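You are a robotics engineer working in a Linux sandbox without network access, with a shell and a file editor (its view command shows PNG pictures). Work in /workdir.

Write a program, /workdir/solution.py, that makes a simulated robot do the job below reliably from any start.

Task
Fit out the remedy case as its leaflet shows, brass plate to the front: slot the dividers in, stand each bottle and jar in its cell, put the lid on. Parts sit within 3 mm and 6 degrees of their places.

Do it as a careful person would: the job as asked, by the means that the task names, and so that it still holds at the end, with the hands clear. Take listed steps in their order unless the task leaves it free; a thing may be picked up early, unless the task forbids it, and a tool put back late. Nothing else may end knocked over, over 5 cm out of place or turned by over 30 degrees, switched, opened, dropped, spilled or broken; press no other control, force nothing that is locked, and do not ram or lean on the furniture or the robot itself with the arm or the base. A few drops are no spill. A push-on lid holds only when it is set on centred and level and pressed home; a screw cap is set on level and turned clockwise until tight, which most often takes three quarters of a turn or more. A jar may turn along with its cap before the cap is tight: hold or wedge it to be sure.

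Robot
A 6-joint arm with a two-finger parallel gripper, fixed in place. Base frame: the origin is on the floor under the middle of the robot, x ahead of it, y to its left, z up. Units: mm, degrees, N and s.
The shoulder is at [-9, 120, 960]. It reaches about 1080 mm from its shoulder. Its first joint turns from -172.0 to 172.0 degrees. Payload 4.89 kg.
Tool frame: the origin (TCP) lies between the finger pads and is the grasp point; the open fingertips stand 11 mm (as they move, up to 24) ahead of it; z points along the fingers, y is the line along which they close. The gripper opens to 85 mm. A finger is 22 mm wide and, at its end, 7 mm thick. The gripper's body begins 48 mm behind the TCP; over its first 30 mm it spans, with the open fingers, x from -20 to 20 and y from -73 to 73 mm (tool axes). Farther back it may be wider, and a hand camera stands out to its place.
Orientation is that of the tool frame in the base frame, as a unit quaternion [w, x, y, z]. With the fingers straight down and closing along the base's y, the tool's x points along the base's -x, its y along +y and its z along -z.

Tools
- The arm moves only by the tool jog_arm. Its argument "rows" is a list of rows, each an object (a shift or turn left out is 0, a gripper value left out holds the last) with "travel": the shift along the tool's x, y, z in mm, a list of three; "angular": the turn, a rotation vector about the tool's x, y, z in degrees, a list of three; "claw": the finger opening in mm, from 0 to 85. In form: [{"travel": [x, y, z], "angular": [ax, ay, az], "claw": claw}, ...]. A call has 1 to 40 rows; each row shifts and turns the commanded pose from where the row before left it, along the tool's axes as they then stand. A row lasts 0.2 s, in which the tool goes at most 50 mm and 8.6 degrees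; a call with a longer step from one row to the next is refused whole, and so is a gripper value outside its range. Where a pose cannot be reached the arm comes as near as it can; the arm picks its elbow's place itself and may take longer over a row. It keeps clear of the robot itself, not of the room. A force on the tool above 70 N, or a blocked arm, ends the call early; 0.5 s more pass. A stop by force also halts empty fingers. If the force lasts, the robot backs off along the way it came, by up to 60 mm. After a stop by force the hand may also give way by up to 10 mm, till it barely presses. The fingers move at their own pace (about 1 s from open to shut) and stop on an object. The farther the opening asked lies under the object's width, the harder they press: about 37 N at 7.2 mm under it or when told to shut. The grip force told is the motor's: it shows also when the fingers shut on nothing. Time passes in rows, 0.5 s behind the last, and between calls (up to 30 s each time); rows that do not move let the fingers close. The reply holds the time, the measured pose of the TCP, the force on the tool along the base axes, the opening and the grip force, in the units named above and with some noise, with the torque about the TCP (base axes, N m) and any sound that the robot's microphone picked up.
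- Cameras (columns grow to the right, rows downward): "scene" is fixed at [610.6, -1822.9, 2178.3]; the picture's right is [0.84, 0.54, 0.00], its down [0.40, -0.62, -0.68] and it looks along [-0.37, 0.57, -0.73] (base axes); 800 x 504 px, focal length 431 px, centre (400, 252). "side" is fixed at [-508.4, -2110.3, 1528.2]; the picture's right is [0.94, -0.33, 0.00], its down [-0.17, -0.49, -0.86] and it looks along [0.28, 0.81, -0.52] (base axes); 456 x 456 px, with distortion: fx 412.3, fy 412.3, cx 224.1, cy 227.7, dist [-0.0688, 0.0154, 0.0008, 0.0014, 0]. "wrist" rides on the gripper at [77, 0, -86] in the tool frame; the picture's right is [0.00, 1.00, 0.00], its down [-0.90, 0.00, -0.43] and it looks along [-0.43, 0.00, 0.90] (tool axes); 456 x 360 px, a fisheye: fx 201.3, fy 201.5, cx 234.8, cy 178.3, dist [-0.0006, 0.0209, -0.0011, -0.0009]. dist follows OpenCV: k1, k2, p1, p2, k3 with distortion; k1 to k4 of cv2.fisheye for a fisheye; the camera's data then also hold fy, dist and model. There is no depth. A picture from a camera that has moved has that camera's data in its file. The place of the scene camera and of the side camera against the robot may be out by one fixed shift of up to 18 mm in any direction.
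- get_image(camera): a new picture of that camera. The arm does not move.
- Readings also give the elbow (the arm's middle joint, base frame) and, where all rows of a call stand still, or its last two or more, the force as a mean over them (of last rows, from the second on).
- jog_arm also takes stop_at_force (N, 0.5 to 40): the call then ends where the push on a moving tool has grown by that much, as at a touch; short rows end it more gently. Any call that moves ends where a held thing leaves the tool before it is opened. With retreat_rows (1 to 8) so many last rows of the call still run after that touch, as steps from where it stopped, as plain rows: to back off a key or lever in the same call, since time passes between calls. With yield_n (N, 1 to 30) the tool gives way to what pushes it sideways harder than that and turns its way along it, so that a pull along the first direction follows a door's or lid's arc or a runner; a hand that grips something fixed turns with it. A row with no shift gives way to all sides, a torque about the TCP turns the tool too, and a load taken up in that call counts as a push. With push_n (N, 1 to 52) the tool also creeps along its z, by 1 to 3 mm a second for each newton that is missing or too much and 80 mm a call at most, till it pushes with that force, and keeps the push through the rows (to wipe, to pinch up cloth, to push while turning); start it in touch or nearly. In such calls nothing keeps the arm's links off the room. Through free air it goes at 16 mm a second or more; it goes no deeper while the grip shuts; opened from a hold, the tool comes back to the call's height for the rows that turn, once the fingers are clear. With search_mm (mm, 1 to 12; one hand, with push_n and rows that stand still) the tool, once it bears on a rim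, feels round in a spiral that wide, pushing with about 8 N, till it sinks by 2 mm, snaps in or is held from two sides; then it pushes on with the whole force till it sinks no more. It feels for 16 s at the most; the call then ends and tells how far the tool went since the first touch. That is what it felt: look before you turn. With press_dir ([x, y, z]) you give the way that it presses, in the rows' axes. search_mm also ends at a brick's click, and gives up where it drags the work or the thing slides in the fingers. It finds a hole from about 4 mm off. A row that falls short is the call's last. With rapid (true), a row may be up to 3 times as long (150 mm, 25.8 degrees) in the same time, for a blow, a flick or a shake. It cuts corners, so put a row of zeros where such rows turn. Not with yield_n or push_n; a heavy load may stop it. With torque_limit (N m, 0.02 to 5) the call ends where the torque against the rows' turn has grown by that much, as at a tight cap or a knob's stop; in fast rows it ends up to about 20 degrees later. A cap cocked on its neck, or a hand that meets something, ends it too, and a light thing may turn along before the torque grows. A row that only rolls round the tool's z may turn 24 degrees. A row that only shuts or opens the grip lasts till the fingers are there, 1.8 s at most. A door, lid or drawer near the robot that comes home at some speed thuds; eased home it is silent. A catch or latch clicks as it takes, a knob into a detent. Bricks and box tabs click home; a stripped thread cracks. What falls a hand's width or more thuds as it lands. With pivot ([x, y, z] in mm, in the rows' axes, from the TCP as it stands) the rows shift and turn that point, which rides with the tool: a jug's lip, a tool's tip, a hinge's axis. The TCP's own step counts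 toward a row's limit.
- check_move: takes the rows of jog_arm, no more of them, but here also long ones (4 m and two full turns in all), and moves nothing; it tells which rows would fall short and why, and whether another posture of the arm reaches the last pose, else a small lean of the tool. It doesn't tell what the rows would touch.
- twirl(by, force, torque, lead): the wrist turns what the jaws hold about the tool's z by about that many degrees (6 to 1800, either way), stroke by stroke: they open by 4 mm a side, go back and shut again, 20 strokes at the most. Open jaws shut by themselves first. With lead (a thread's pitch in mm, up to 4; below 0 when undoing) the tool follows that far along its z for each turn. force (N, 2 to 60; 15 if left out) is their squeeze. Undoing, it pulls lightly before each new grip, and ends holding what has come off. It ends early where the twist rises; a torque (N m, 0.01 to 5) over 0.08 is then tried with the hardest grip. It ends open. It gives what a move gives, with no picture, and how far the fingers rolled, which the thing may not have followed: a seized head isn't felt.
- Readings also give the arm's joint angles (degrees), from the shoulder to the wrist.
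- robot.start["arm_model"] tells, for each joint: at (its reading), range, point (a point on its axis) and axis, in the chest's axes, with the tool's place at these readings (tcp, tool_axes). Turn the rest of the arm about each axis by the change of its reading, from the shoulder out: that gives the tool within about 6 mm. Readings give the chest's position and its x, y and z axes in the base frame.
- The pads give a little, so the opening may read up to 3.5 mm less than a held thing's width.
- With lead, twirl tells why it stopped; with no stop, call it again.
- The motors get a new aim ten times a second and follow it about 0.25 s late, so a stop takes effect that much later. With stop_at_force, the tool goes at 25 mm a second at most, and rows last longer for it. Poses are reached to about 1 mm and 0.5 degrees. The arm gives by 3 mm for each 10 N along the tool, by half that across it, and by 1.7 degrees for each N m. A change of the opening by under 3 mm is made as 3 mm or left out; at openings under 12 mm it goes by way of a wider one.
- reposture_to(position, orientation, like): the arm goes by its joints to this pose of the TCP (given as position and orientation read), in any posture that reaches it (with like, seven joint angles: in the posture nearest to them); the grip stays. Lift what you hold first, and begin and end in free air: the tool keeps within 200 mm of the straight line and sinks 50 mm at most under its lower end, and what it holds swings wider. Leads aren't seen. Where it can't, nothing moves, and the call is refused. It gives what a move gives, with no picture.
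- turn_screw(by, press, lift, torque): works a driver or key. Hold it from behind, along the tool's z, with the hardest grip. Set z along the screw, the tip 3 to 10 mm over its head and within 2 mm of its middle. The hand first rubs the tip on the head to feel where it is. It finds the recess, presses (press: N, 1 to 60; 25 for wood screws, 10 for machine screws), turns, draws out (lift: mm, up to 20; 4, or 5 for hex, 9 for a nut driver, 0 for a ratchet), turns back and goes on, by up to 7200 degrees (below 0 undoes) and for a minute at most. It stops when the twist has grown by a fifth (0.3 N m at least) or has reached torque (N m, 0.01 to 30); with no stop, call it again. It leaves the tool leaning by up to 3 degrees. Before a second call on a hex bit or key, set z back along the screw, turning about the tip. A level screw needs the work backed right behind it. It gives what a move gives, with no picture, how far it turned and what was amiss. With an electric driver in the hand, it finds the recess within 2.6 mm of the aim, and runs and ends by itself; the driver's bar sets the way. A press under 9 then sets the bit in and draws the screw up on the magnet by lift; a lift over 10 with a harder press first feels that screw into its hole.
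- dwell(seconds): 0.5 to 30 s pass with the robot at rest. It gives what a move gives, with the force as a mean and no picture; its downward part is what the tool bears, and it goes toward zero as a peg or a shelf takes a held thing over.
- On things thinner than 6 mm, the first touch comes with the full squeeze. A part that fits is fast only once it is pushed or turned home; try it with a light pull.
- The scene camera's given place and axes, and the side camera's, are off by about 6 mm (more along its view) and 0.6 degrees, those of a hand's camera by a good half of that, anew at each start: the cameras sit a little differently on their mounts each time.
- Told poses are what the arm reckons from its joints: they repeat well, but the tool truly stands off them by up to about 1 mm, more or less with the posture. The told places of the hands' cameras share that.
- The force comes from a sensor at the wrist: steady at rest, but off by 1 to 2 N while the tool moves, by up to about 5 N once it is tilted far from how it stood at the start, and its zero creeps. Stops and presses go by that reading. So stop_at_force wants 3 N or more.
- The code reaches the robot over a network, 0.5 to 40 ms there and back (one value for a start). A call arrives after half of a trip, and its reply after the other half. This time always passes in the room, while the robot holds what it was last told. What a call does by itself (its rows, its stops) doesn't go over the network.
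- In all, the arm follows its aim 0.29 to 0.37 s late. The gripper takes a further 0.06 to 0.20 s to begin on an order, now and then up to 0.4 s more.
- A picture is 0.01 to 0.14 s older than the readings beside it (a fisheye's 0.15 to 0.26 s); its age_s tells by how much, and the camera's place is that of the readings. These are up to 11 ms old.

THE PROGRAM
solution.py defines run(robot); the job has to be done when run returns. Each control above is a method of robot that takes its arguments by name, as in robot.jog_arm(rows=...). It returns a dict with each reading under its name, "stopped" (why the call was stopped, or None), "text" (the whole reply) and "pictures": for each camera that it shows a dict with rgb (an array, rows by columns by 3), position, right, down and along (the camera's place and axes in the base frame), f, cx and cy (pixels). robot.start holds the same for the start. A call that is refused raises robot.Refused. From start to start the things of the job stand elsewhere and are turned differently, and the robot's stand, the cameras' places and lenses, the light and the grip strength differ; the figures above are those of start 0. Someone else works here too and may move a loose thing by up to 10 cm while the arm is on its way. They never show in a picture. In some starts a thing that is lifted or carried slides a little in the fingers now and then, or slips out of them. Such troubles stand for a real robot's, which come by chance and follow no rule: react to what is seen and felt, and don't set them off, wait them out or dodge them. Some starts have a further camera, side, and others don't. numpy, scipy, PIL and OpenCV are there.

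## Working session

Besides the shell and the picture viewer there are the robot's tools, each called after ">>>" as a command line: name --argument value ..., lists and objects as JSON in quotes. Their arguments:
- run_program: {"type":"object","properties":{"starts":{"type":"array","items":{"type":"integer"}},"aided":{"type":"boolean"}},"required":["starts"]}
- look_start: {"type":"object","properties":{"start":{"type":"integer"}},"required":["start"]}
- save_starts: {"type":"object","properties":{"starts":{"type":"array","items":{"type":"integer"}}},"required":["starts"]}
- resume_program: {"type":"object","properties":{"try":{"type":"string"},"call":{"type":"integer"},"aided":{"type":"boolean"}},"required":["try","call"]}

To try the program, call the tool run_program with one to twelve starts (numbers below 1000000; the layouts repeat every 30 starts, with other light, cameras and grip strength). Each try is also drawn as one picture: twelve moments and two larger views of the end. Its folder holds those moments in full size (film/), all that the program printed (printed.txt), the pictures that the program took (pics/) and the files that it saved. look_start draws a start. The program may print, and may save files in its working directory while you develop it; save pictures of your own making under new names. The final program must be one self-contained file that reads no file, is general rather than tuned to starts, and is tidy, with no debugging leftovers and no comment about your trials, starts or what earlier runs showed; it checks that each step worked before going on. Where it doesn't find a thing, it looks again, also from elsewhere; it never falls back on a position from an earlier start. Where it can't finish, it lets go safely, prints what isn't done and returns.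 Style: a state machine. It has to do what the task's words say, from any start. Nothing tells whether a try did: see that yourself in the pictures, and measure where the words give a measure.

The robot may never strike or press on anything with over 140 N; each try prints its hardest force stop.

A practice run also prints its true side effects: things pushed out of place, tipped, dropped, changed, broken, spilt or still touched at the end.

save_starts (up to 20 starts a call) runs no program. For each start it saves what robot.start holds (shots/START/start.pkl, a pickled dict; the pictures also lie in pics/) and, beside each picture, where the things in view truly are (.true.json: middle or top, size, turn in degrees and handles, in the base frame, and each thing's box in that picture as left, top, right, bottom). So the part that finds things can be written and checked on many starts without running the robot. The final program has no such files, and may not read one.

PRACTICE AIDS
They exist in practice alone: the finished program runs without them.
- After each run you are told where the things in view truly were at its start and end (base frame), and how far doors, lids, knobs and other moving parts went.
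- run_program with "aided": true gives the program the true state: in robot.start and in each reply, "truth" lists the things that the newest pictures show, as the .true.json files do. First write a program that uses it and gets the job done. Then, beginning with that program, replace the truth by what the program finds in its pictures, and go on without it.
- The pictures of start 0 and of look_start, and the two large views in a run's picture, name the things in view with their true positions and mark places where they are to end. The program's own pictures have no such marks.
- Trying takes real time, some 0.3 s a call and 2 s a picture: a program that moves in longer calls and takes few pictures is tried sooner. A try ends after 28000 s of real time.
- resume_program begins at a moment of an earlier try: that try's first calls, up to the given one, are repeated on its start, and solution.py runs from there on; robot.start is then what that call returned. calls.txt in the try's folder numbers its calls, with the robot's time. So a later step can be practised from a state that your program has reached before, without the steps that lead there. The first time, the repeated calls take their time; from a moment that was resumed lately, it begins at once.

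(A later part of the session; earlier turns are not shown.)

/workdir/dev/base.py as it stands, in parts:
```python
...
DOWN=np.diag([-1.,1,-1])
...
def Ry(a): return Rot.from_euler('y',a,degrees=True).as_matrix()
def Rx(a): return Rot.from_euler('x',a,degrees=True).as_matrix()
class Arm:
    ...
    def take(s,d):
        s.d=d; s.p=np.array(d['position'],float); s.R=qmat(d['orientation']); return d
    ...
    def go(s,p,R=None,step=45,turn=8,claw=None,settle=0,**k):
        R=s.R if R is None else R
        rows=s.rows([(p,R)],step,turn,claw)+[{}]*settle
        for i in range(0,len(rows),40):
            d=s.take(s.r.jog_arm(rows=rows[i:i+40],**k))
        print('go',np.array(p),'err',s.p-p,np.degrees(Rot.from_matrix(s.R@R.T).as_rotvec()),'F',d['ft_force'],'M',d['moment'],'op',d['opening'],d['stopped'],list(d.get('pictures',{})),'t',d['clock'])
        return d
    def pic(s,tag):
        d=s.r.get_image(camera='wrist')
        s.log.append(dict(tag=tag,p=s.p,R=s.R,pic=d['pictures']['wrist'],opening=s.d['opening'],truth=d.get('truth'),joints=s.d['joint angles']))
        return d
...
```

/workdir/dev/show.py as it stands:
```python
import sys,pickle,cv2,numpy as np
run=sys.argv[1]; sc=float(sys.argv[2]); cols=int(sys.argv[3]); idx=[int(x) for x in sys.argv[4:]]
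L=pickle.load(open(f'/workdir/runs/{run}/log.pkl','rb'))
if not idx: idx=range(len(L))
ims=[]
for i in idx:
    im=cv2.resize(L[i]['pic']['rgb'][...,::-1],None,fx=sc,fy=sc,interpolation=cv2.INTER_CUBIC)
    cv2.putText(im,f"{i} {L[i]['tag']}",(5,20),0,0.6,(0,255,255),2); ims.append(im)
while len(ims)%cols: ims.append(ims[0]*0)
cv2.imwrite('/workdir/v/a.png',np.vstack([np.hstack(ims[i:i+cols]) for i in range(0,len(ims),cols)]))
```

View /workdir/v/b.png

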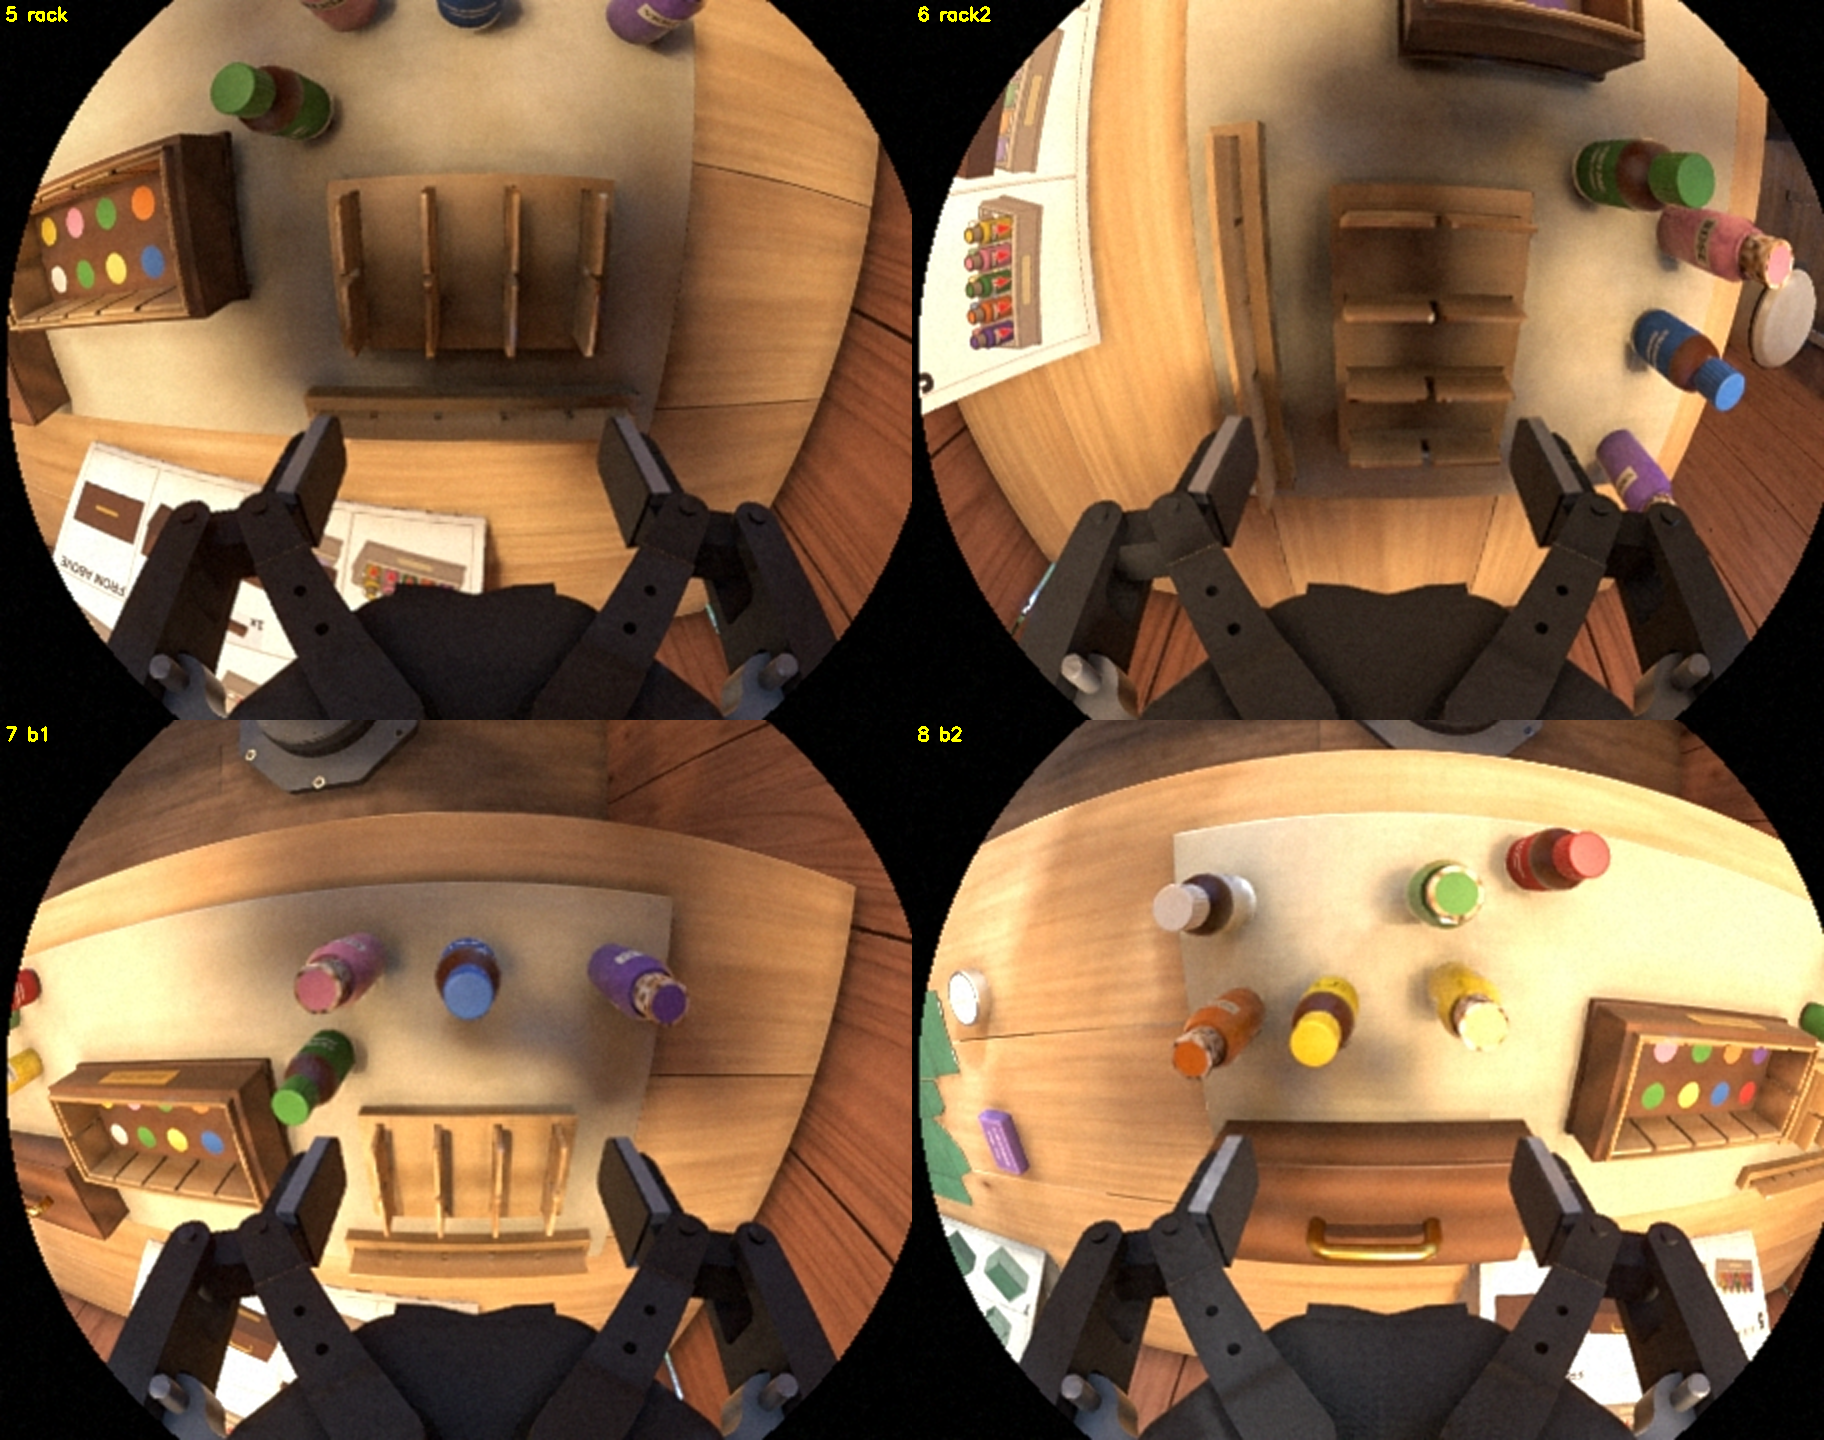

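View /workdir/v/a.png

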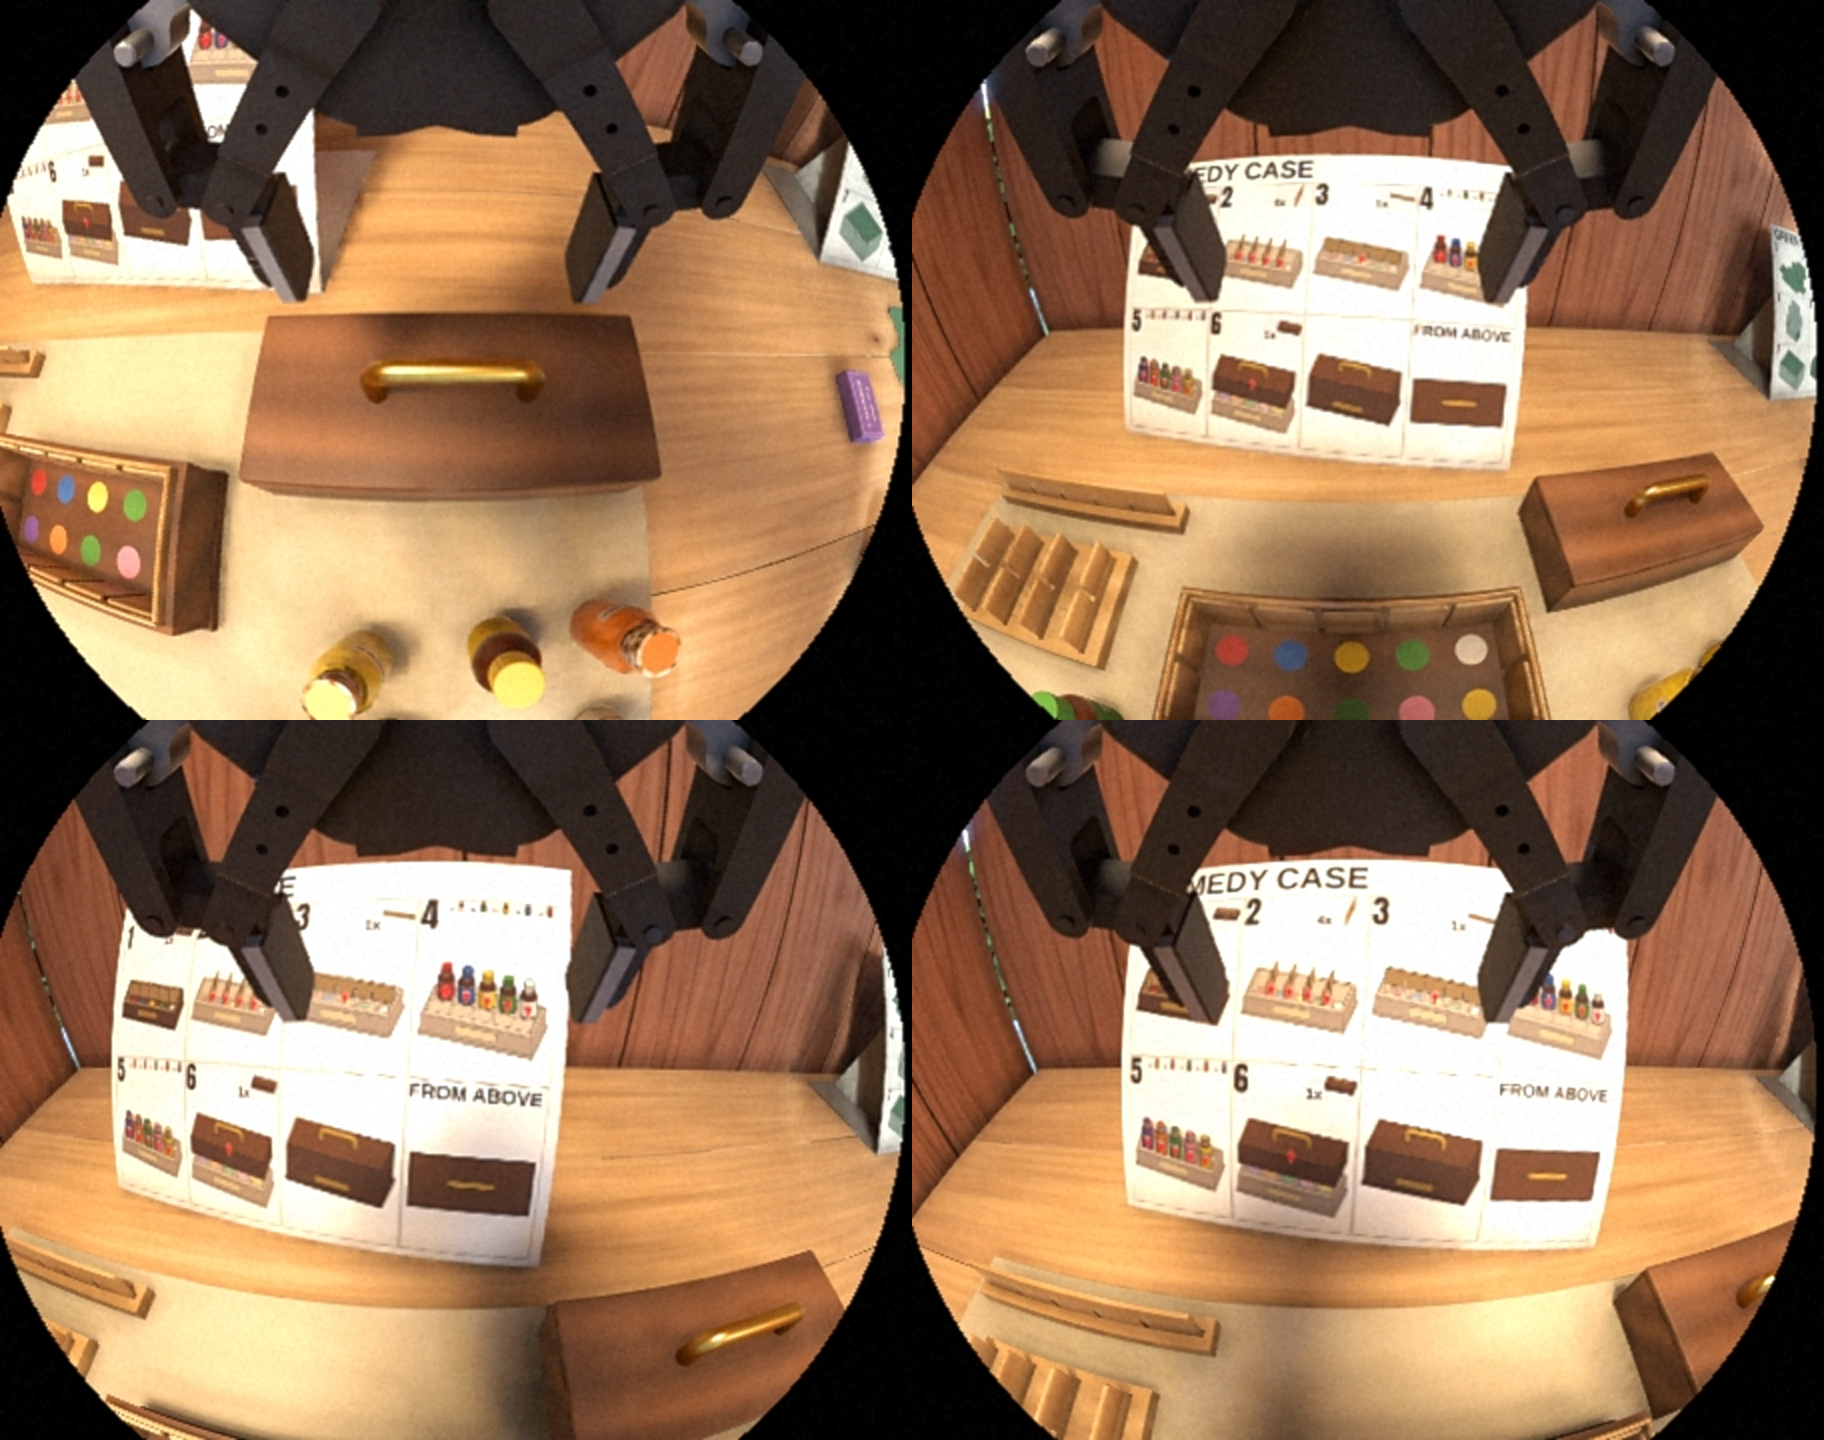

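```bash
cd /workdir/dev; cat > geo.py <<'EOF'
import numpy as np, cv2, pickle
from scipy.spatial.transform import Rotation as Rot
from scipy.optimize import least_squares
from scipy import ndimage as ndi
np.set_printoptions(precision=2,suppress=True,linewidth=200)
def Rz(a): return Rot.from_euler('z',a,degrees=True).as_matrix()
class Cam:
    def __init__(s,pic,fix=np.zeros(6)):
        s.pic=pic; s.rgb=pic['rgb']
        A=np.array([pic['right'],pic['down'],pic['along']],float).T
        u,_,vt=np.linalg.svd(A); s.A0=u@vt; s.c0=np.array(pic['position'],float)
        s.f=np.array([pic['f'],pic.get('fy',pic['f'])]); s.pp=np.array([pic['cx'],pic['cy']]); s.k=np.array(pic['dist'])
        s.set(fix)
    def set(s,fix):
        s.c=s.c0+s.A0@fix[:3]; s.A=s.A0@Rot.from_rotvec(np.radians(fix[3:6])).as_matrix(); return s
    def proj(s,P):
        q=(np.asarray(P,float)-s.c)@s.A
        r=np.hypot(q[...,0],q[...,1])+1e-9; t=np.arctan2(r,q[...,2]); t2=t*t; k=s.k
        td=t*(1+t2*(k[0]+t2*(k[1]+t2*(k[2]+t2*k[3]))))
        return q[...,:2]*(td/r)[...,None]*s.f+s.pp
    def ray(s,uv):
        m=(np.asarray(uv,float)-s.pp)/s.f; td=np.hypot(m[...,0],m[...,1])+1e-12; t=td.copy(); k=s.k
        for _ in range(8):
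            t2=t*t; t=td/(1+t2*(k[0]+t2*(k[1]+t2*(k[2]+t2*k[3]))))
        d=np.concatenate([m*(np.sin(t)/td)[...,None],np.cos(t)[...,None]],-1)
        return d@s.A.T
    def onz(s,uv,z):
        d=s.ray(uv); return s.c+d*((z-s.c[2])/d[...,2])[...,None]
    def sample(s,P,img=None,interp=cv2.INTER_CUBIC):
        uv=s.proj(P).astype(np.float32)
        return cv2.remap(s.rgb if img is None else img,uv[...,0],uv[...,1],interp)
    def plane(s,O,ex,ey,xr,yr,res,**k):
        x=np.arange(xr[0],xr[1]+1e-6,res); y=np.arange(yr[0],yr[1]+1e-6,res)
        return s.sample(np.asarray(O)+x[None,:,None]*ex+y[:,None,None]*ey,**k)
def load(run): return pickle.load(open(f'/workdir/runs/{run}/log.pkl','rb'))
def save(name,rgb): cv2.imwrite(f'/workdir/v/{name}.png',np.ascontiguousarray(rgb[...,::-1]) if rgb.ndim==3 else rgb)
def grid(ims,cols):
    ims=list(ims); h=max(i.shape[0] for i in ims); w=max(i.shape[1] for i in ims)
    ims=[np.pad(i,((0,h-i.shape[0]),(0,w-i.shape[1]),(0,0))) for i in ims]
    while len(ims)%cols: ims.append(ims[0]*0)
    return np.vstack([np.hstack(ims[i:i+cols]) for i in range(0,len(ims),cols)])
EOF
cat > t1.py <<'EOF'
from geo import *
L=load('004_start2')
# dots: pixel guesses (2x pictures) for the yellow-front and red-back dots
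cams=[Cam(l['pic']) for l in L]
a=cams[1].onz(np.array([333,205])/2,757); b=cams[1].onz(np.array([602,270])/2,757); print(a,b,np.linalg.norm(a-b),(a+b)/2)
C=(a+b)/2; yaw=-8
def dots(x):
    F=Rz(x[2]); return np.array([[x[0],x[1],x[3]]])+np.array([[i*x[5]/2,j*x[4],0] for i in(-1,1) for j in range(-2,3)])@F.T
def ring(cam,c,r0=10):
    an=np.linspace(0,2*np.pi,48,endpoint=False); rr=np.arange(5,17,0.25)
    for it in range(3):
        P=c+rr[None,:,None]*np.stack([np.cos(an),np.sin(an),0*an],-1)[:,None,:]
        s=cam.sample(P,cam.rgb.astype(np.float32))
        g=np.linalg.norm(ndi.gaussian_filter1d(s,2,axis=1,order=1),axis=2)
        k=g[:,2:-2].argmax(1)+2; i=np.arange(48)
        r=rr[k]+0.25*0.5*(g[i,k-1]-g[i,k+1])/(g[i,k-1]-2*g[i,k]+g[i,k+1]-1e-9)
        M=np.stack([np.cos(an),np.sin(an),1+0*an],-1); w=np.ones(48)
        for _ in range(6):
            p=np.linalg.lstsq(M*w[:,None],r*w,rcond=None)[0]; e=r-M@p; w=1/np.sqrt(1+(e/0.3)**2)
        c=c+[p[0],p[1],0]
    return c,p[2],np.mean(abs(e)<0.5)
x=np.r_[C[0],C[1],yaw,757,40,40,np.zeros(6)]
for it in range(3):
    obs=[]
    for v in (0,1,2,3,4,10):
        cam=cams[v].set(x[6:])
        for j,d in enumerate(dots(x)):
            c,r,q=ring(cam,d)
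            if q>0.8: obs.append((v,j,cam.proj(c),r))
    def res(x):
        D=dots(x)
        return np.r_[np.concatenate([cams[v].set(x[6:]).proj(D[j])-uv for v,j,uv,r in obs])/0.15,x[6:9]/3,x[9:]/0.35]
    s=least_squares(res,x); x=s.x; print(len(obs),x,np.sqrt(np.mean(s.fun**2))*0.15,np.mean([o[3] for o in obs]))
print(np.sqrt(np.diag(np.linalg.inv(s.jac.T@s.jac))))
for v in (0,1,2,3,4,10):
    k=[i for i,o in enumerate(obs) if o[0]==v]; print(v,len(k),s.fun[:-6].reshape(-1,2)[k].mean(0)*0.15,s.fun[:-6].reshape(-1,2)[k].std(0)*0.15)
np.save('x2.npy',x)
print(Rz(8)@(np.array([831,231,0])-[x[0],x[1],0]))
EOF
python3 t1.py
```

```text
[641.28 -75.45 757.  ] [702.92  77.49 757.  ] 164.894831337778 [672.1    1.02 757.  ]
38 [671.59  -0.07  -7.6  762.76  39.9   39.83  -0.42   1.02  -5.49  -0.14   0.05  -0.2 ] 0.11097300160418472 11.050024045624973
39 [671.58  -0.06  -7.6  762.74  39.9   39.86  -0.43   1.01  -5.5   -0.14   0.05  -0.2 ] 0.11044978364973908 11.031284936492764
39 [671.58  -0.05  -7.6  762.76  39.91  39.86  -0.43   1.01  -5.54  -0.15   0.05  -0.2 ] 0.11239113753843591 11.032176494563453
[0.07 0.07 0.04 0.28 0.03 0.06 0.14 0.14 0.27 0.05 0.04 0.04]
0 2 [ 0.26 -0.02] [0.05 0.05]
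1 9 [-0.    0.05] [0.1  0.09]
2 9 [ 0.08 -0.13] [0.07 0.05]
3 10 [-0.05  0.09] [0.07 0.02]
4 5 [ 0. -0.] [0.05 0.04]
10 4 [-0.19 -0.01] [0.08 0.04]
[125.71 250.99   0.  ]
```

```bash
cd /workdir/dev; cat > ex2.py <<'EOF'
def run(robot):
    a=Arm(robot)
    F=Rz(-7.6); O=np.array([671.6,0,0.])
    def W(x,y,z): return O+F@np.array([x,y,z])
    def T(yaw=0,tilt=0,roll=0): return F@Rz(yaw)@Ry(-tilt)@Rx(roll)@DOWN
    def view(tag,x,y,z,yaw=0,tilt=0,roll=0,**k):
        R=T(yaw,tilt,roll); a.go(W(x,y,z)-R@[77.6,-.6,-86.7],R,settle=3,**k); a.pic(tag)
    view('c',-20,0,1000)
    view('c',-20,0,950,tilt=-20)
    view('c',0,0,930,tilt=15)
    view('c',0,0,950,yaw=60)
    view('c',0,0,950,yaw=120)
    view('c',0,0,950,yaw=160)
    view('c',0,0,950,yaw=-60)
    view('c',0,0,950,yaw=-130)
    view('c',0,50,960,yaw=0,roll=-20)
    view('c',0,-50,960,yaw=0,roll=20)
    view('g',40,20,930,tilt=0)
    view('g',40,-20,900,tilt=15)
    view('g',-10,-20,900,tilt=15)
    view('g',0,-60,950,tilt=0)
    view('g',0,-100,930,yaw=90,tilt=0)
    view('g',0,-100,905,yaw=90,tilt=15)
    view('g',0,-100,960,yaw=90,tilt=0)
    view('front',-150,0,960,tilt=10)
    view('front',-160,0,860,tilt=35)
    view('front',-150,0,960,tilt=10)
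    # touches
    a.go(W(0,0,860),T(),claw=0,settle=3); a.pic('closed')
    def touch(tag,x,y,z0,z1,yaw=0):
        a.go(W(x,y,z0),T(yaw),settle=2)
        d=a.go(W(x,y,z1),step=2,stop_at_force=4)
        d=a.take(robot.dwell(seconds=0.5)); print(tag,'touch',F.T@(a.p-O),d['ft_force'],d['moment'])
        a.go(W(x,y,z0),T(yaw),settle=0)
    touch('floor',0,0,810,770)
    a.go(W(0,0,850),T())
    touch('rim',43,0,850,800)
    touch('lining',39,0,850,800,yaw=90)
    a.go(W(100,0,850),T())
    touch('mat',100,0,800,760)
    # is the case loose?
    a.go(W(80,0,800),T(),settle=2)
    d=a.go(W(50,0,800),step=1,stop_at_force=8); d=a.take(robot.dwell(seconds=0.5)); print('side',F.T@(a.p-O),d['ft_force'],d['moment'])
    a.go(W(90,0,800),T()); a.go(W(90,0,880),T(),claw=85)
    view('c',-20,0,1000)
    view('rack',30,250,960)
    view('rack',30,250,910,tilt=15)
    view('rack',30,200,960,yaw=90)
    view('rack',30,190,915,yaw=90,tilt=15)
    view('rack',30,140,900,yaw=90,tilt=25)
    view('rack',90,250,900,tilt=15)
    view('rack',125,140,915,yaw=90,tilt=15)
    a.save()
EOF
cat base.py ex2.py > ../solution.py
```

```text
(no output)
```

>>> run_program --starts '[2]' --aided true

```text
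start 2: the program ran to its end; ended at 113 s after 81 calls; force stops 0; side effects: none; picture: runs/005_start2/film.png
truly, at the start (base frame, mm): short divider middle [747.0, 302.0, 775.0], turned -98.0 degrees; short divider middle [742.0, 263.0, 775.0], turned -98.0 degrees; short divider middle [736.0, 223.0, 775.0], turned -98.0 degrees; short divider middle [731.0, 183.0, 775.0], turned -98.0 degrees; long divider middle [831.0, 231.0, 775.0], turned -98.0 degrees; hawthorn tincture bottle middle [518.0, -142.0, 791.0], turned -14.0 degrees; valerian tincture bottle middle [595.0, 262.0, 791.0], turned -98.0 degrees; arnica tincture bottle middle [589.0, -272.0, 791.0], turned -98.0 degrees; thyme tincture bottle middle [638.0, 166.0, 791.0], turned -98.0 degrees; yarrow tincture bottle middle [517.0, -323.0, 791.0], turned -98.0 degrees; corked violet jar middle [607.0, 351.0, 792.0], turned -98.0 degrees; corked marigold jar middle [586.0, -332.0, 792.0], turned -98.0 degrees; corked sage jar middle [533.0, -204.0, 792.0], turned -98.0 degrees; corked rose jar middle [582.0, 198.0, 792.0], turned -98.0 degrees; corked linden jar middle [590.0, -196.0, 792.0], turned 29.0 degrees; case lid middle [726.0, -265.0, 796.0], turned -98.0 degrees
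truly, at the end (base frame, mm): short divider middle [747.0, 302.0, 775.0], turned -98.0 degrees; short divider middle [741.0, 263.0, 775.0], turned -98.0 degrees; short divider middle [736.0, 223.0, 775.0], turned -98.0 degrees; short divider middle [731.0, 183.0, 775.0], turned -98.0 degrees; long divider middle [831.0, 231.0, 775.0], turned -98.0 degrees; hawthorn tincture bottle middle [518.0, -142.0, 791.0], turned -14.0 degrees; valerian tincture bottle middle [595.0, 262.0, 791.0], turned -98.0 degrees; arnica tincture bottle middle [589.0, -272.0, 791.0], turned -98.0 degrees; thyme tincture bottle middle [638.0, 166.0, 791.0], turned -98.0 degrees; yarrow tincture bottle middle [517.0, -323.0, 791.0], turned -98.0 degrees; corked violet jar middle [607.0, 351.0, 792.0], turned -98.0 degrees; corked marigold jar middle [586.0, -332.0, 792.0], turned -98.0 degrees; corked sage jar middle [533.0, -204.0, 792.0], turned -98.0 degrees; corked rose jar middle [582.0, 198.0, 792.0], turned -98.0 degrees; corked linden jar middle [590.0, -196.0, 792.0], turned 29.0 degrees; case lid middle [726.0, -265.0, 796.0], turned -98.0 degrees
-0.26  0.66 -0.6 ] [ 0.    0.   -0.27] F [0.2, -0.1, -0.5] M [0.03, 0.04, 0.0] op 0.0 None [] t 71.6
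go [770.72 -13.23 850.  ] err [-0.22  0.03  0.6 ] [0.02 0.34 0.26] F [-0.4, -0.2, 0.1] M [0.02, -0.06, 0.02] op 0.0 None [] t 74.7
go [770.72 -13.23 800.  ] err [ 0.08 -0.37 -0.2 ] [-0.13 -0.22 -0.2 ] F [0.4, 0.3, 0.1] M [-0.05, 0.05, 0.0] op 0.0 None [] t 76.2
go [770.72 -13.23 760.  ] err [ 0.58  0.13 15.7 ] [0. 0. 0.] F [0.0, -0.4, 1.0] M [0.05, -0.01, 0.02] op 0.0 stopped in row 15: the force on the tool changed by as much as was asked; the commanded pose now lies on the row's line, as far along as the tool got [] t 79.8
mat touch [100.56   0.2  775.7 ] [0.0, -0.2, 0.2] [0.03, 0.0, 0.03]
go [770.72 -13.23 800.  ] err [-0.12 -0.47 -0.3 ] [-0.14 -0.34 -0.2 ] F [-0.3, -0.3, -0.6] M [0.03, -0.04, -0.01] op 0.0 None [] t 81.7
go [750.9  -10.58 800.  ] err [0.1  0.08 0.6 ] [0.14 0.34 0.26] F [0.4, 0.0, -0.2] M [0.02, 0.05, 0.0] op 0.0 None [] t 83.0
go [721.16  -6.61 800.  ] err [ 0.94 -0.59  2.2 ] [-0.02 -0.34 -0.  ] F [5.5, 0.0, 2.2] M [-0.04, -0.11, 0.01] op 0.0 None [] t 89.9
side [ 51.01  -0.46 802.1 ] [5.6, -0.3, 1.9] [0.0, -0.09, 0.01]
go [760.81 -11.9  800.  ] err [-2.31  0.4  -1.5 ] [ 0.13  0.22 -0.2 ] F [0.0, -0.1, -0.2] M [0.02, -0.01, 0.01] op 0.0 None [] t 91.8
go [760.81 -11.9  880.  ] err [-0.11  0.1  -0.1 ] [ 0.11 -0.01  0.15] F [-0.3, -0.1, -0.6] M [0.01, -0.04, 0.0] op 66.4 None [] t 92.9
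go [728.77  -7.02 913.3 ] err [ 0.43 -0.28 -0.3 ] [-0.1   0.24  0.03] F [0.1, 0.0, -0.6] M [0.01, 0.01, 0.0] op 85.2 None [] t 94.6
go [811.4  234.17 873.3 ] err [ 0.8   0.23 -0.2 ] [0.   0.   0.03] F [-0.3, -0.2, -0.2] M [0.02, -0.07, 0.01] op 85.2 None [] t 97.1
go [831.02 231.55 846.34] err [ 0.08 -0.75 -0.14] [-0.15  0.03 -0.06] F [-0.8, 1.0, 0.5] M [-0.13, -0.11, -0.02] op 85.2 None [] t 98.8
go [737.46 271.27 873.3 ] err [0.14 0.73 0.6 ] [ 0.16 -0.01 -0.27] F [0.2, -0.2, -0.2] M [0.04, 0.03, 0.01] op 85.2 None [] t 102.5
go [738.75 280.98 851.34] err [-0.05 -0.38  0.06] [-0.01 -0.    0.16] F [-0.4, -1.1, 0.2] M [0.12, -0.04, 0.0] op 85.2 None [] t 104.2
go [733.41 240.91 854.22] err [ 0.29  0.89 -0.12] [ 0.11 -0.39 -0.04] F [0.3, -0.6, -0.1] M [0.07, 0.08, 0.02] op 85.2 None [] t 106.0
go [890.49 223.61 836.34] err [-0.59 -0.11 -0.54] [-0.27  0.28  0.16] F [-0.7, 0.7, 0.2] M [-0.1, -0.11, -0.02] op 85.2 None [] t 109.7
go [826.3  218.86 851.34] err [-0.   -0.46 -0.34] [-0.03 -0.16  0.14] F [0.3, -0.9, 0.1] M [0.12, 0.06, 0.01] op 85.2 None [] t 113.4
```

```bash
cd /workdir; cut -c1-210 runs/005_start2/printed.txt | sed -n '1,40p'; python3 dev/show.py 005_start2 2 2 11 12 15 18
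```

```text
go [728.77  -7.02 913.3 ] err [-0.37  0.12 -0.3 ] [0.12 0.11 0.26] F [0.2, -0.6, -0.1] M [0.09, 0.03, 0.0] op 85.2 None [] t 2.7
go [694.74  -2.48 841.99] err [ 0.16 -0.22  0.01] [-0.01 -0.15 -0.32] F [0.4, -1.1, -0.3] M [0.14, 0.07, -0.01] op 85.2 None [] t 4.6
go [768.22 -12.29 866.34] err [ 0.88  0.39 -0.04] [-0.12  0.15 -0.17] F [-0.5, 0.8, 0.5] M [-0.11, -0.05, -0.04] op 85.2 None [] t 6.9
go [718.47  61.85 863.3 ] err [-0.57  0.05 -0.1 ] [0.1  0.05 0.32] F [0.4, -0.4, -0.4] M [0.06, 0.06, 0.01] op 85.2 None [] t 9.8
go [641.47  71.52 863.3 ] err [ 0.23 -0.22 -0.4 ] [-0.13 -0.19 -0.38] F [0.4, -0.3, -0.2] M [0.06, 0.06, 0.0] op 85.2 None [] t 12.8
go [602.55  35.42 863.3 ] err [-0.45 -0.12  0.2 ] [ 0.11 -0.03  0.31] F [0.4, -0.2, -0.2] M [0.04, 0.07, 0.01] op 85.2 None [] t 15.3
go [701.73 -71.52 863.3 ] err [-91.43  98.02   0.5 ] [   0.08    0.12 -128.38] F [-0.1, -0.1, -0.2] M [0.01, 0.0, 0.0] op 85.2 None [] t 16.4
go [614.7  -52.77 863.3 ] err [-3.4  79.57  0.2 ] [  0.     0.   -58.38] F [0.1, 0.1, 0.0] M [-0.02, 0.01, 0.01] op 85.2 None [] t 17.3
go [751.28  10.46 878.32] err [-0.18  1.44 -0.22] [-0.43  0.11  0.13] F [-0.4, 1.1, 0.1] M [-0.13, -0.08, 0.03] op 85.2 None [] t 23.0
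go [745.9  -29.87 878.73] err [-0.1   0.17 -0.63] [-0.05 -0.21  0.23] F [0.6, -0.9, -0.2] M [0.12, 0.11, 0.04] op 85.2 None [] t 25.5
go [790.89   4.87 843.3 ] err [ 0.11 -0.17  0.6 ] [ 0.22 -0.13 -0.08] F [-0.2, -0.5, -0.1] M [0.05, -0.03, 0.01] op 85.2 None [] t 27.4
go [805.22 -37.4  836.34] err [-0.42 -0.5  -0.24] [-0.11  0.39 -0.16] F [-0.2, 1.0, 0.4] M [-0.12, -0.02, -0.04] op 85.2 None [] t 29.1
go [755.66 -30.79 836.34] err [0.04 0.29 0.26] [-0.03  0.03 -0.04] F [0.2, 0.8, 0.2] M [-0.08, 0.01, -0.04] op 85.2 None [] t 30.9
go [740.66 -69.14 863.3 ] err [ 0.54  0.14 -0.6 ] [-0.01 -0.11 -0.08] F [0.1, 0.1, 0.1] M [-0.01, 0.03, -0.01] op 85.2 None [] t 32.6
go [668.04 -22.12 843.3 ] err [-0.74 -0.68  1.  ] [ 0.08 -0.09  0.06] F [0.3, -0.3, -0.1] M [0.05, 0.04, 0.02] op 85.2 None [] t 36.3
go [670.66  -2.5  841.34] err [ 0.44  0.2  -0.84] [0.09 0.39 0.21] F [0.3, -1.1, -0.5] M [0.17, 0.04, 0.02] op 85.2 None [] t 38.0
go [668.04 -22.12 873.3 ] err [-0.24 -0.08  0.4 ] [ 0.24 -0.1   0.22] F [0.4, 0.3, -0.4] M [-0.03, 0.06, 0.0] op 85.2 None [] t 39.7
go [613.67   8.33 888.09] err [ 0.03 -0.13 -0.69] [-0.13 -0.11 -0.24] F [0.3, 0.4, 0.1] M [-0.04, 0.02, -0.01] op 85.2 None [] t 43.4
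go [625.38   6.77 833.49] err [-0.38  0.03  0.11] [-0.01  0.24 -0.34] F [-0.3, 2.1, 1.3] M [-0.2, 0.06, -0.19] op 85.2 None [] t 45.5
go [613.67   8.33 888.09] err [-0.27  0.17  0.21] [-0.28 -0.1   0.21] F [0.2, 0.3, -0.3] M [-0.03, 0.02, -0.03] op 85.2 None [] t 47.7
go [671.6   0.  860. ] err [ 0.3  0.3 -0.2] [ 0.11 -0.12  0.15] F [-0.1, -0.3, -0.1] M [0.03, -0.02, 0.01] op 0.0 None [] t 49.4
go [671.6   0.  810. ] err [-0.1  0.2  0.1] [ 0.11 -0.12  0.15] F [0.2, 0.1, 0.0] M [-0.02, 0.01, 0.03] op 0.0 None [] t 50.9
go [671.6   0.  770. ] err [ 0.2  0.1 15.5] [0. 0. 0.] F [0.3, 0.3, 0.6] M [-0.05, 0.01, 0.01] op 0.0 stopped in row 16: the force on the tool changed by as much as was asked; the commanded pose now lies on the
floor touch [  0.19   0.13 785.5 ] [0.1, 0.3, 0.2] [-0.03, 0.0, 0.02]
go [671.6   0.  810. ] err [-0.5  0.1  0.2] [-0.11  0.12 -0.31] F [0.2, 0.0, -0.7] M [0.0, 0.04, 0.01] op 0.0 None [] t 56.5
go [671.6   0.  850. ] err [ 0.3 -0.1  0.1] [ 0.1  -0.24  0.15] F [0.2, -0.2, -0.5] M [0.03, 0.02, 0.01] op 0.0 None [] t 57.4
go [714.22  -5.69 850.  ] err [ 0.38 -0.01 -0.5 ] [-0.09  0.35 -0.31] F [-0.2, -0.1, -0.2] M [0.0, -0.03, 0.0] op 0.0 None [] t 58.7
go [714.22  -5.69 800.  ] err [-0.32 -0.01 32.8 ] [0. 0. 0.] F [0.3, -0.3, 0.4] M [0.03, 0.0, 0.01] op 0.0 stopped in row 11: the force on the tool changed by as much as was asked; the commanded pose now lies o
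rim touch [ 42.68  -0.06 832.8 ] [0.0, 0.0, 0.1] [0.0, 0.01, 0.01]
go [714.22  -5.69 850.  ] err [-0.22 -0.01 -0.5 ] [ 0.1  -0.24  0.15] F [0.1, 0.3, -0.6] M [-0.04, 0.02, -0.02] op 0.0 None [] t 63.4
go [710.26  -5.16 850.  ] err [ 0.74 -0.44 -0.2 ] [0.   0.   0.31] F [0.3, -0.1, -0.3] M [0.03, 0.05, 0.01] op 0.0 None [] t 66.9
go [710.26  -5.16 800.  ] err [ 0.54 -0.44 32.5 ] [ 0.    0.   -0.09] F [-0.2, 0.1, 0.1] M [0.0, -0.02, 0.0] op 0.0 stopped in row 12: the force on the tool changed by as much as was asked; the commanded pose n
lining touch [ 39.7   -0.35 832.6 ] [-0.3, 0.1, 0.5] [-0.01, -0.07, 0.0]
go [710.26  -5.16 850.  ] err [-0.26  0.66 -0.6 ] [ 0.    0.   -0.27] F [0.2, -0.1, -0.5] M [0.03, 0.04, 0.0] op 0.0 None [] t 71.6
go [770.72 -13.23 850.  ] err [-0.22  0.03  0.6 ] [0.02 0.34 0.26] F [-0.4, -0.2, 0.1] M [0.02, -0.06, 0.02] op 0.0 None [] t 74.7
go [770.72 -13.23 800.  ] err [ 0.08 -0.37 -0.2 ] [-0.13 -0.22 -0.2 ] F [0.4, 0.3, 0.1] M [-0.05, 0.05, 0.0] op 0.0 None [] t 76.2
go [770.72 -13.23 760.  ] err [ 0.58  0.13 15.7 ] [0. 0. 0.] F [0.0, -0.4, 1.0] M [0.05, -0.01, 0.02] op 0.0 stopped in row 15: the force on the tool changed by as much as was asked; the commanded pose now lies
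mat touch [100.56   0.2  775.7 ] [0.0, -0.2, 0.2] [0.03, 0.0, 0.03]
go [770.72 -13.23 800.  ] err [-0.12 -0.47 -0.3 ] [-0.14 -0.34 -0.2 ] F [-0.3, -0.3, -0.6] M [0.03, -0.04, -0.01] op 0.0 None [] t 81.7
go [750.9  -10.58 800.  ] err [0.1  0.08 0.6 ] [0.14 0.34 0.26] F [0.4, 0.0, -0.2] M [0.02, 0.05, 0.0] op 0.0 None [] t 83.0
```

View /workdir/v/a.png

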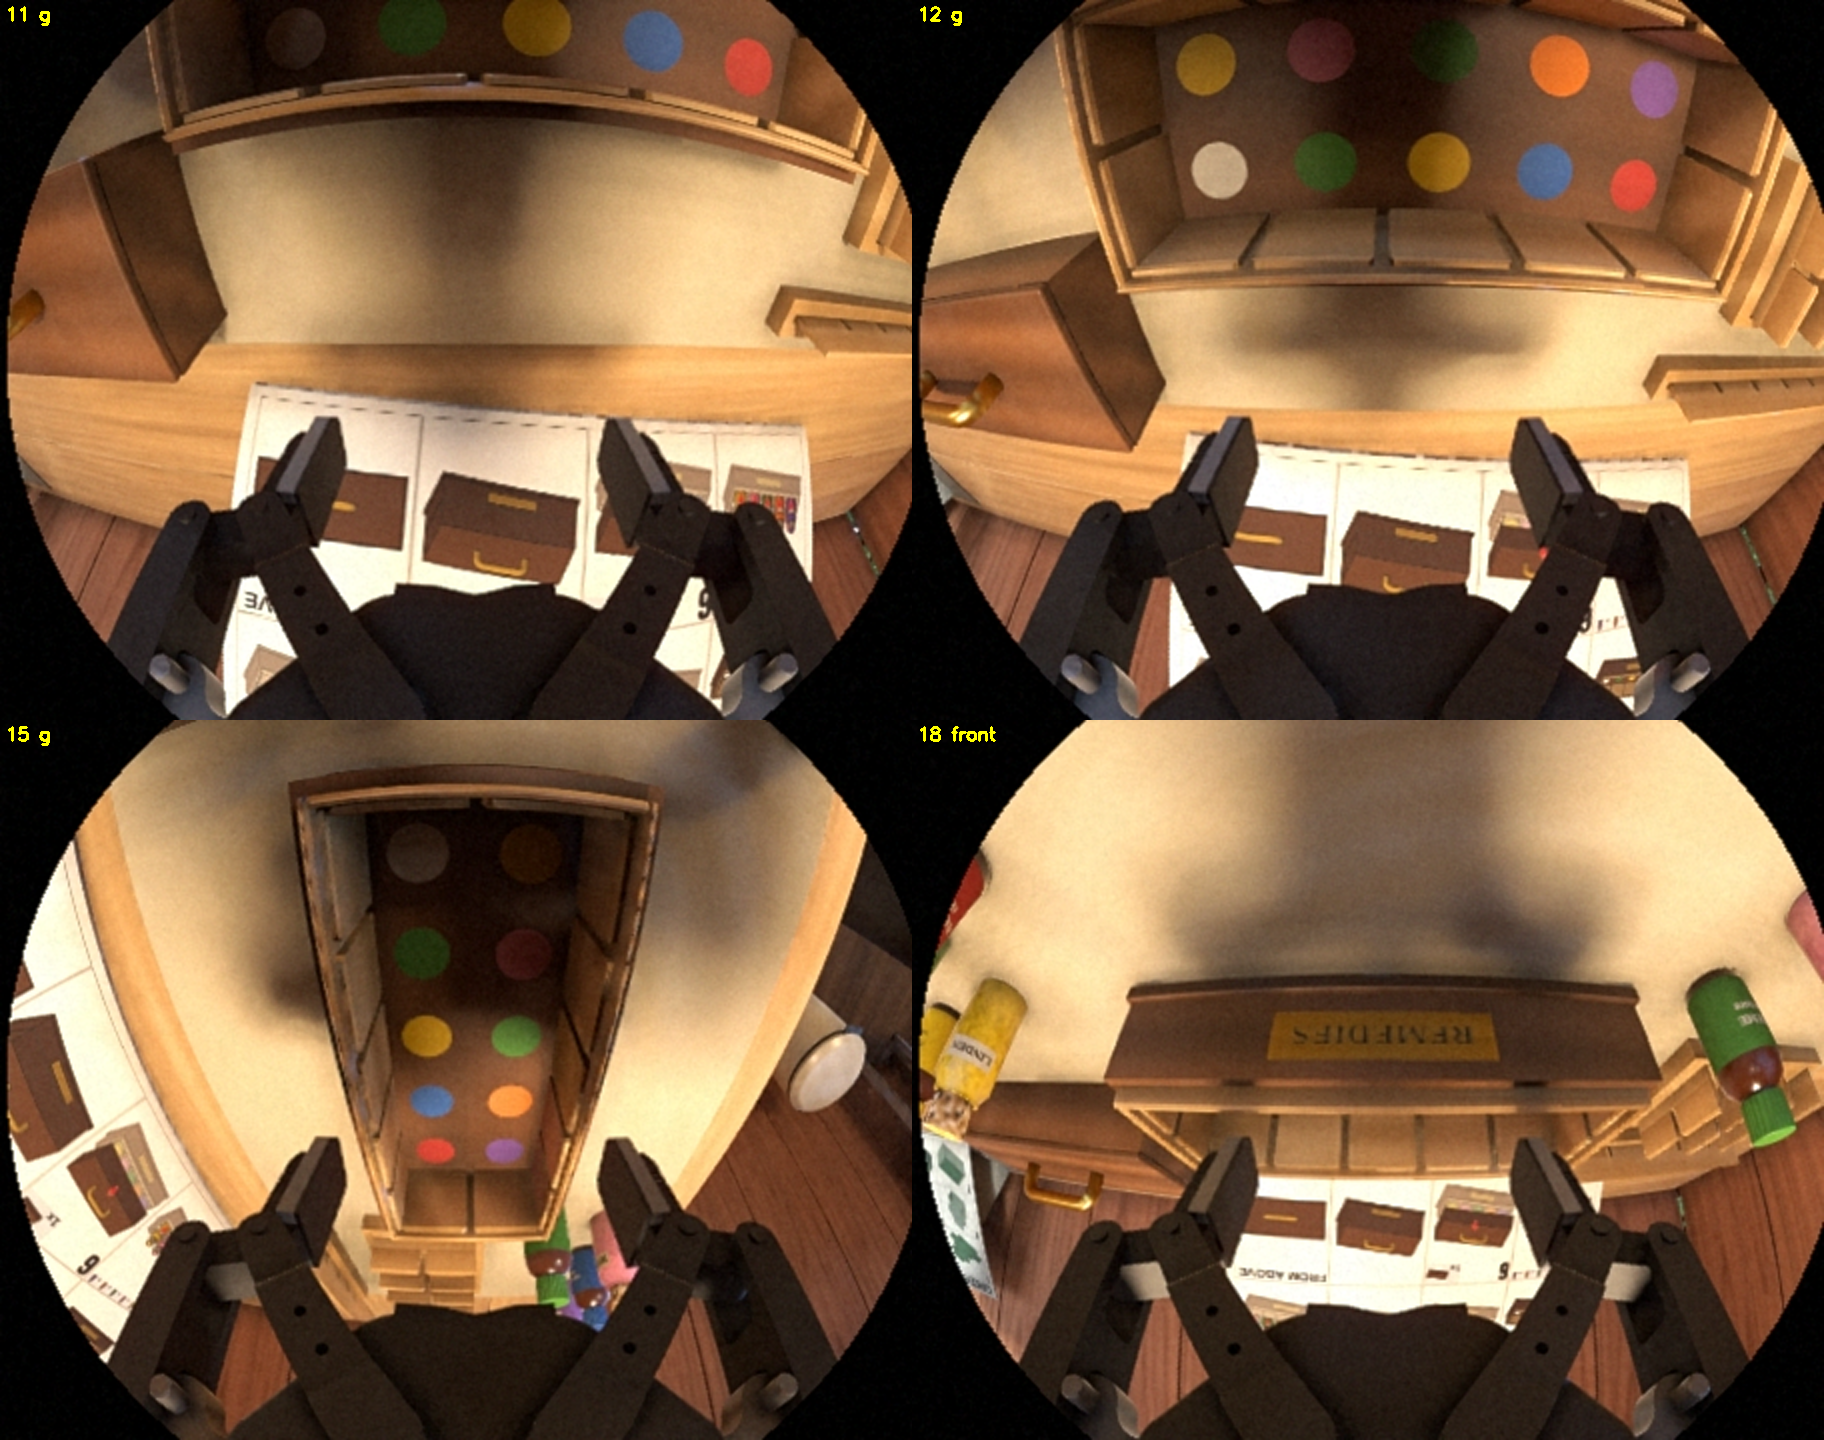

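```bash
cd /workdir/dev; cat > dotsfit.py <<'EOF'
from geo import *
def dots(x):
    F=Rz(x[2]); return np.array([[x[0],x[1],x[3]]])+np.array([[i*20,j*40,0] for i in(-1,1) for j in range(-2,3)])@F.T
def ring(cam,c,lo=7,hi=15):
    an=np.linspace(0,2*np.pi,48,endpoint=False); rr=np.arange(lo,hi,0.25)
    img=np.sqrt(cam.rgb.astype(np.float32))
    for it in range(3):
        P=c+rr[None,:,None]*np.stack([np.cos(an),np.sin(an),0*an],-1)[:,None,:]
        s=cam.sample(P,img)
        g=np.linalg.norm(ndi.gaussian_filter1d(s,2,axis=1,order=1),axis=2)
        k=g[:,2:-2].argmax(1)+2; i=np.arange(48)
        r=rr[k]+0.25*np.clip(0.5*(g[i,k-1]-g[i,k+1])/(g[i,k-1]-2*g[i,k]+g[i,k+1]-1e-9),-1,1)
        M=np.stack([np.cos(an),np.sin(an),1+0*an],-1); w=np.ones(48)
        for _ in range(6):
            p=np.linalg.lstsq(M*w[:,None],r*w,rcond=None)[0]; e=r-M@p; w=1/np.sqrt(1+(e/0.3)**2)
        c=c+[p[0],p[1],0]
    return c,p[2],np.mean(abs(e)<0.5)
def bundle(cams,x,fixcam=False,verbose=True,fixz=False):
    x=np.array(x,float); x0=x.copy()
    for it in range(3):
        obs=[]
        for v,cam in enumerate(cams):
            cam.set(x[4:])
            for j,d in enumerate(dots(x)):
                c,r,q=ring(cam,d)
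                if q>0.8 and abs(r-11)<0.6: obs.append((v,j,cam.proj(c),r))
        def res(x):
            D=dots(x)
            pr=np.r_[x[4:7]/3,x[7:]/0.35] if not fixcam else (x[4:]-x0[4:])*1e3
            return np.r_[np.concatenate([cams[v].set(x[4:]).proj(D[j])-uv for v,j,uv,r in obs])/0.15,pr,(x[3]-x0[3])*(1e3 if fixz else 0)]
        s=least_squares(res,x); x=s.x
    for c in cams: c.set(x[4:])
    if verbose:
        print(len(obs),x,np.sqrt(np.mean(s.fun**2))*0.15)
        print('sd',np.sqrt(np.diag(np.linalg.inv(s.jac.T@s.jac))))
        if verbose>1:
          for v in range(len(cams)):
            k=[i for i,o in enumerate(obs) if o[0]==v]
            if k: print(v,len(k),s.fun[:-7].reshape(-1,2)[k].mean(0)*0.15,s.fun[:-7].reshape(-1,2)[k].std(0)*0.15)
    return x
EOF
cat > t2.py <<'EOF'
from dotsfit import *
L=load('005_start2'); cams=[Cam(l['pic']) for l in L]
x=np.load('x2.npy'); x=np.r_[x[:4],x[6:]]
x=bundle(cams[:18],x,verbose=2); np.save('x5.npy',x)
for c in cams: c.set(x[4:])
F=Rz(x[2]); O=np.r_[x[:2],x[3]]
save('a',grid([cams[i].plane(O,F[:,1],F[:,0],(-130,130),(-70,70),0.3) for i in (0,21)],1))
EOF
python3 t2.py
```

```text
139 [671.34   0.07  -7.44 762.06  -1.01   1.01  -5.29  -0.07   0.28  -0.27] 0.1507291543469767
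sd [0.01 0.01 0.02 0.07 0.08 0.09 0.06 0.02 0.02 0.02]
0 9 [ 0.13 -0.09] [0.08 0.12]
1 10 [0.13 0.03] [0.07 0.08]
2 8 [-0.16 -0.04] [0.12 0.1 ]
3 5 [ 0.22 -0.04] [0.06 0.05]
4 9 [-0.07 -0.09] [0.11 0.07]
5 10 [ 0.19 -0.01] [0.05 0.07]
6 9 [0.05 0.14] [0.1 0.1]
7 8 [-0.21 -0.03] [0.07 0.06]
8 6 [-0.06 -0.12] [0.08 0.08]
9 10 [-0.07 -0.04] [0.06 0.12]
10 10 [ 0.07 -0.02] [0.09 0.11]
11 3 [-0.1 -0. ] [0.15 0.07]
12 9 [-0.15  0.07] [0.16 0.04]
13 10 [0.16 0.08] [0.22 0.07]
14 7 [-0.05  0.14] [0.1  0.09]
15 6 [-0.25  0.  ] [0.15 0.13]
16 6 [ 0.11 -0.09] [0.09 0.09]
17 4 [-0.18  0.07] [0.07 0.08]
```

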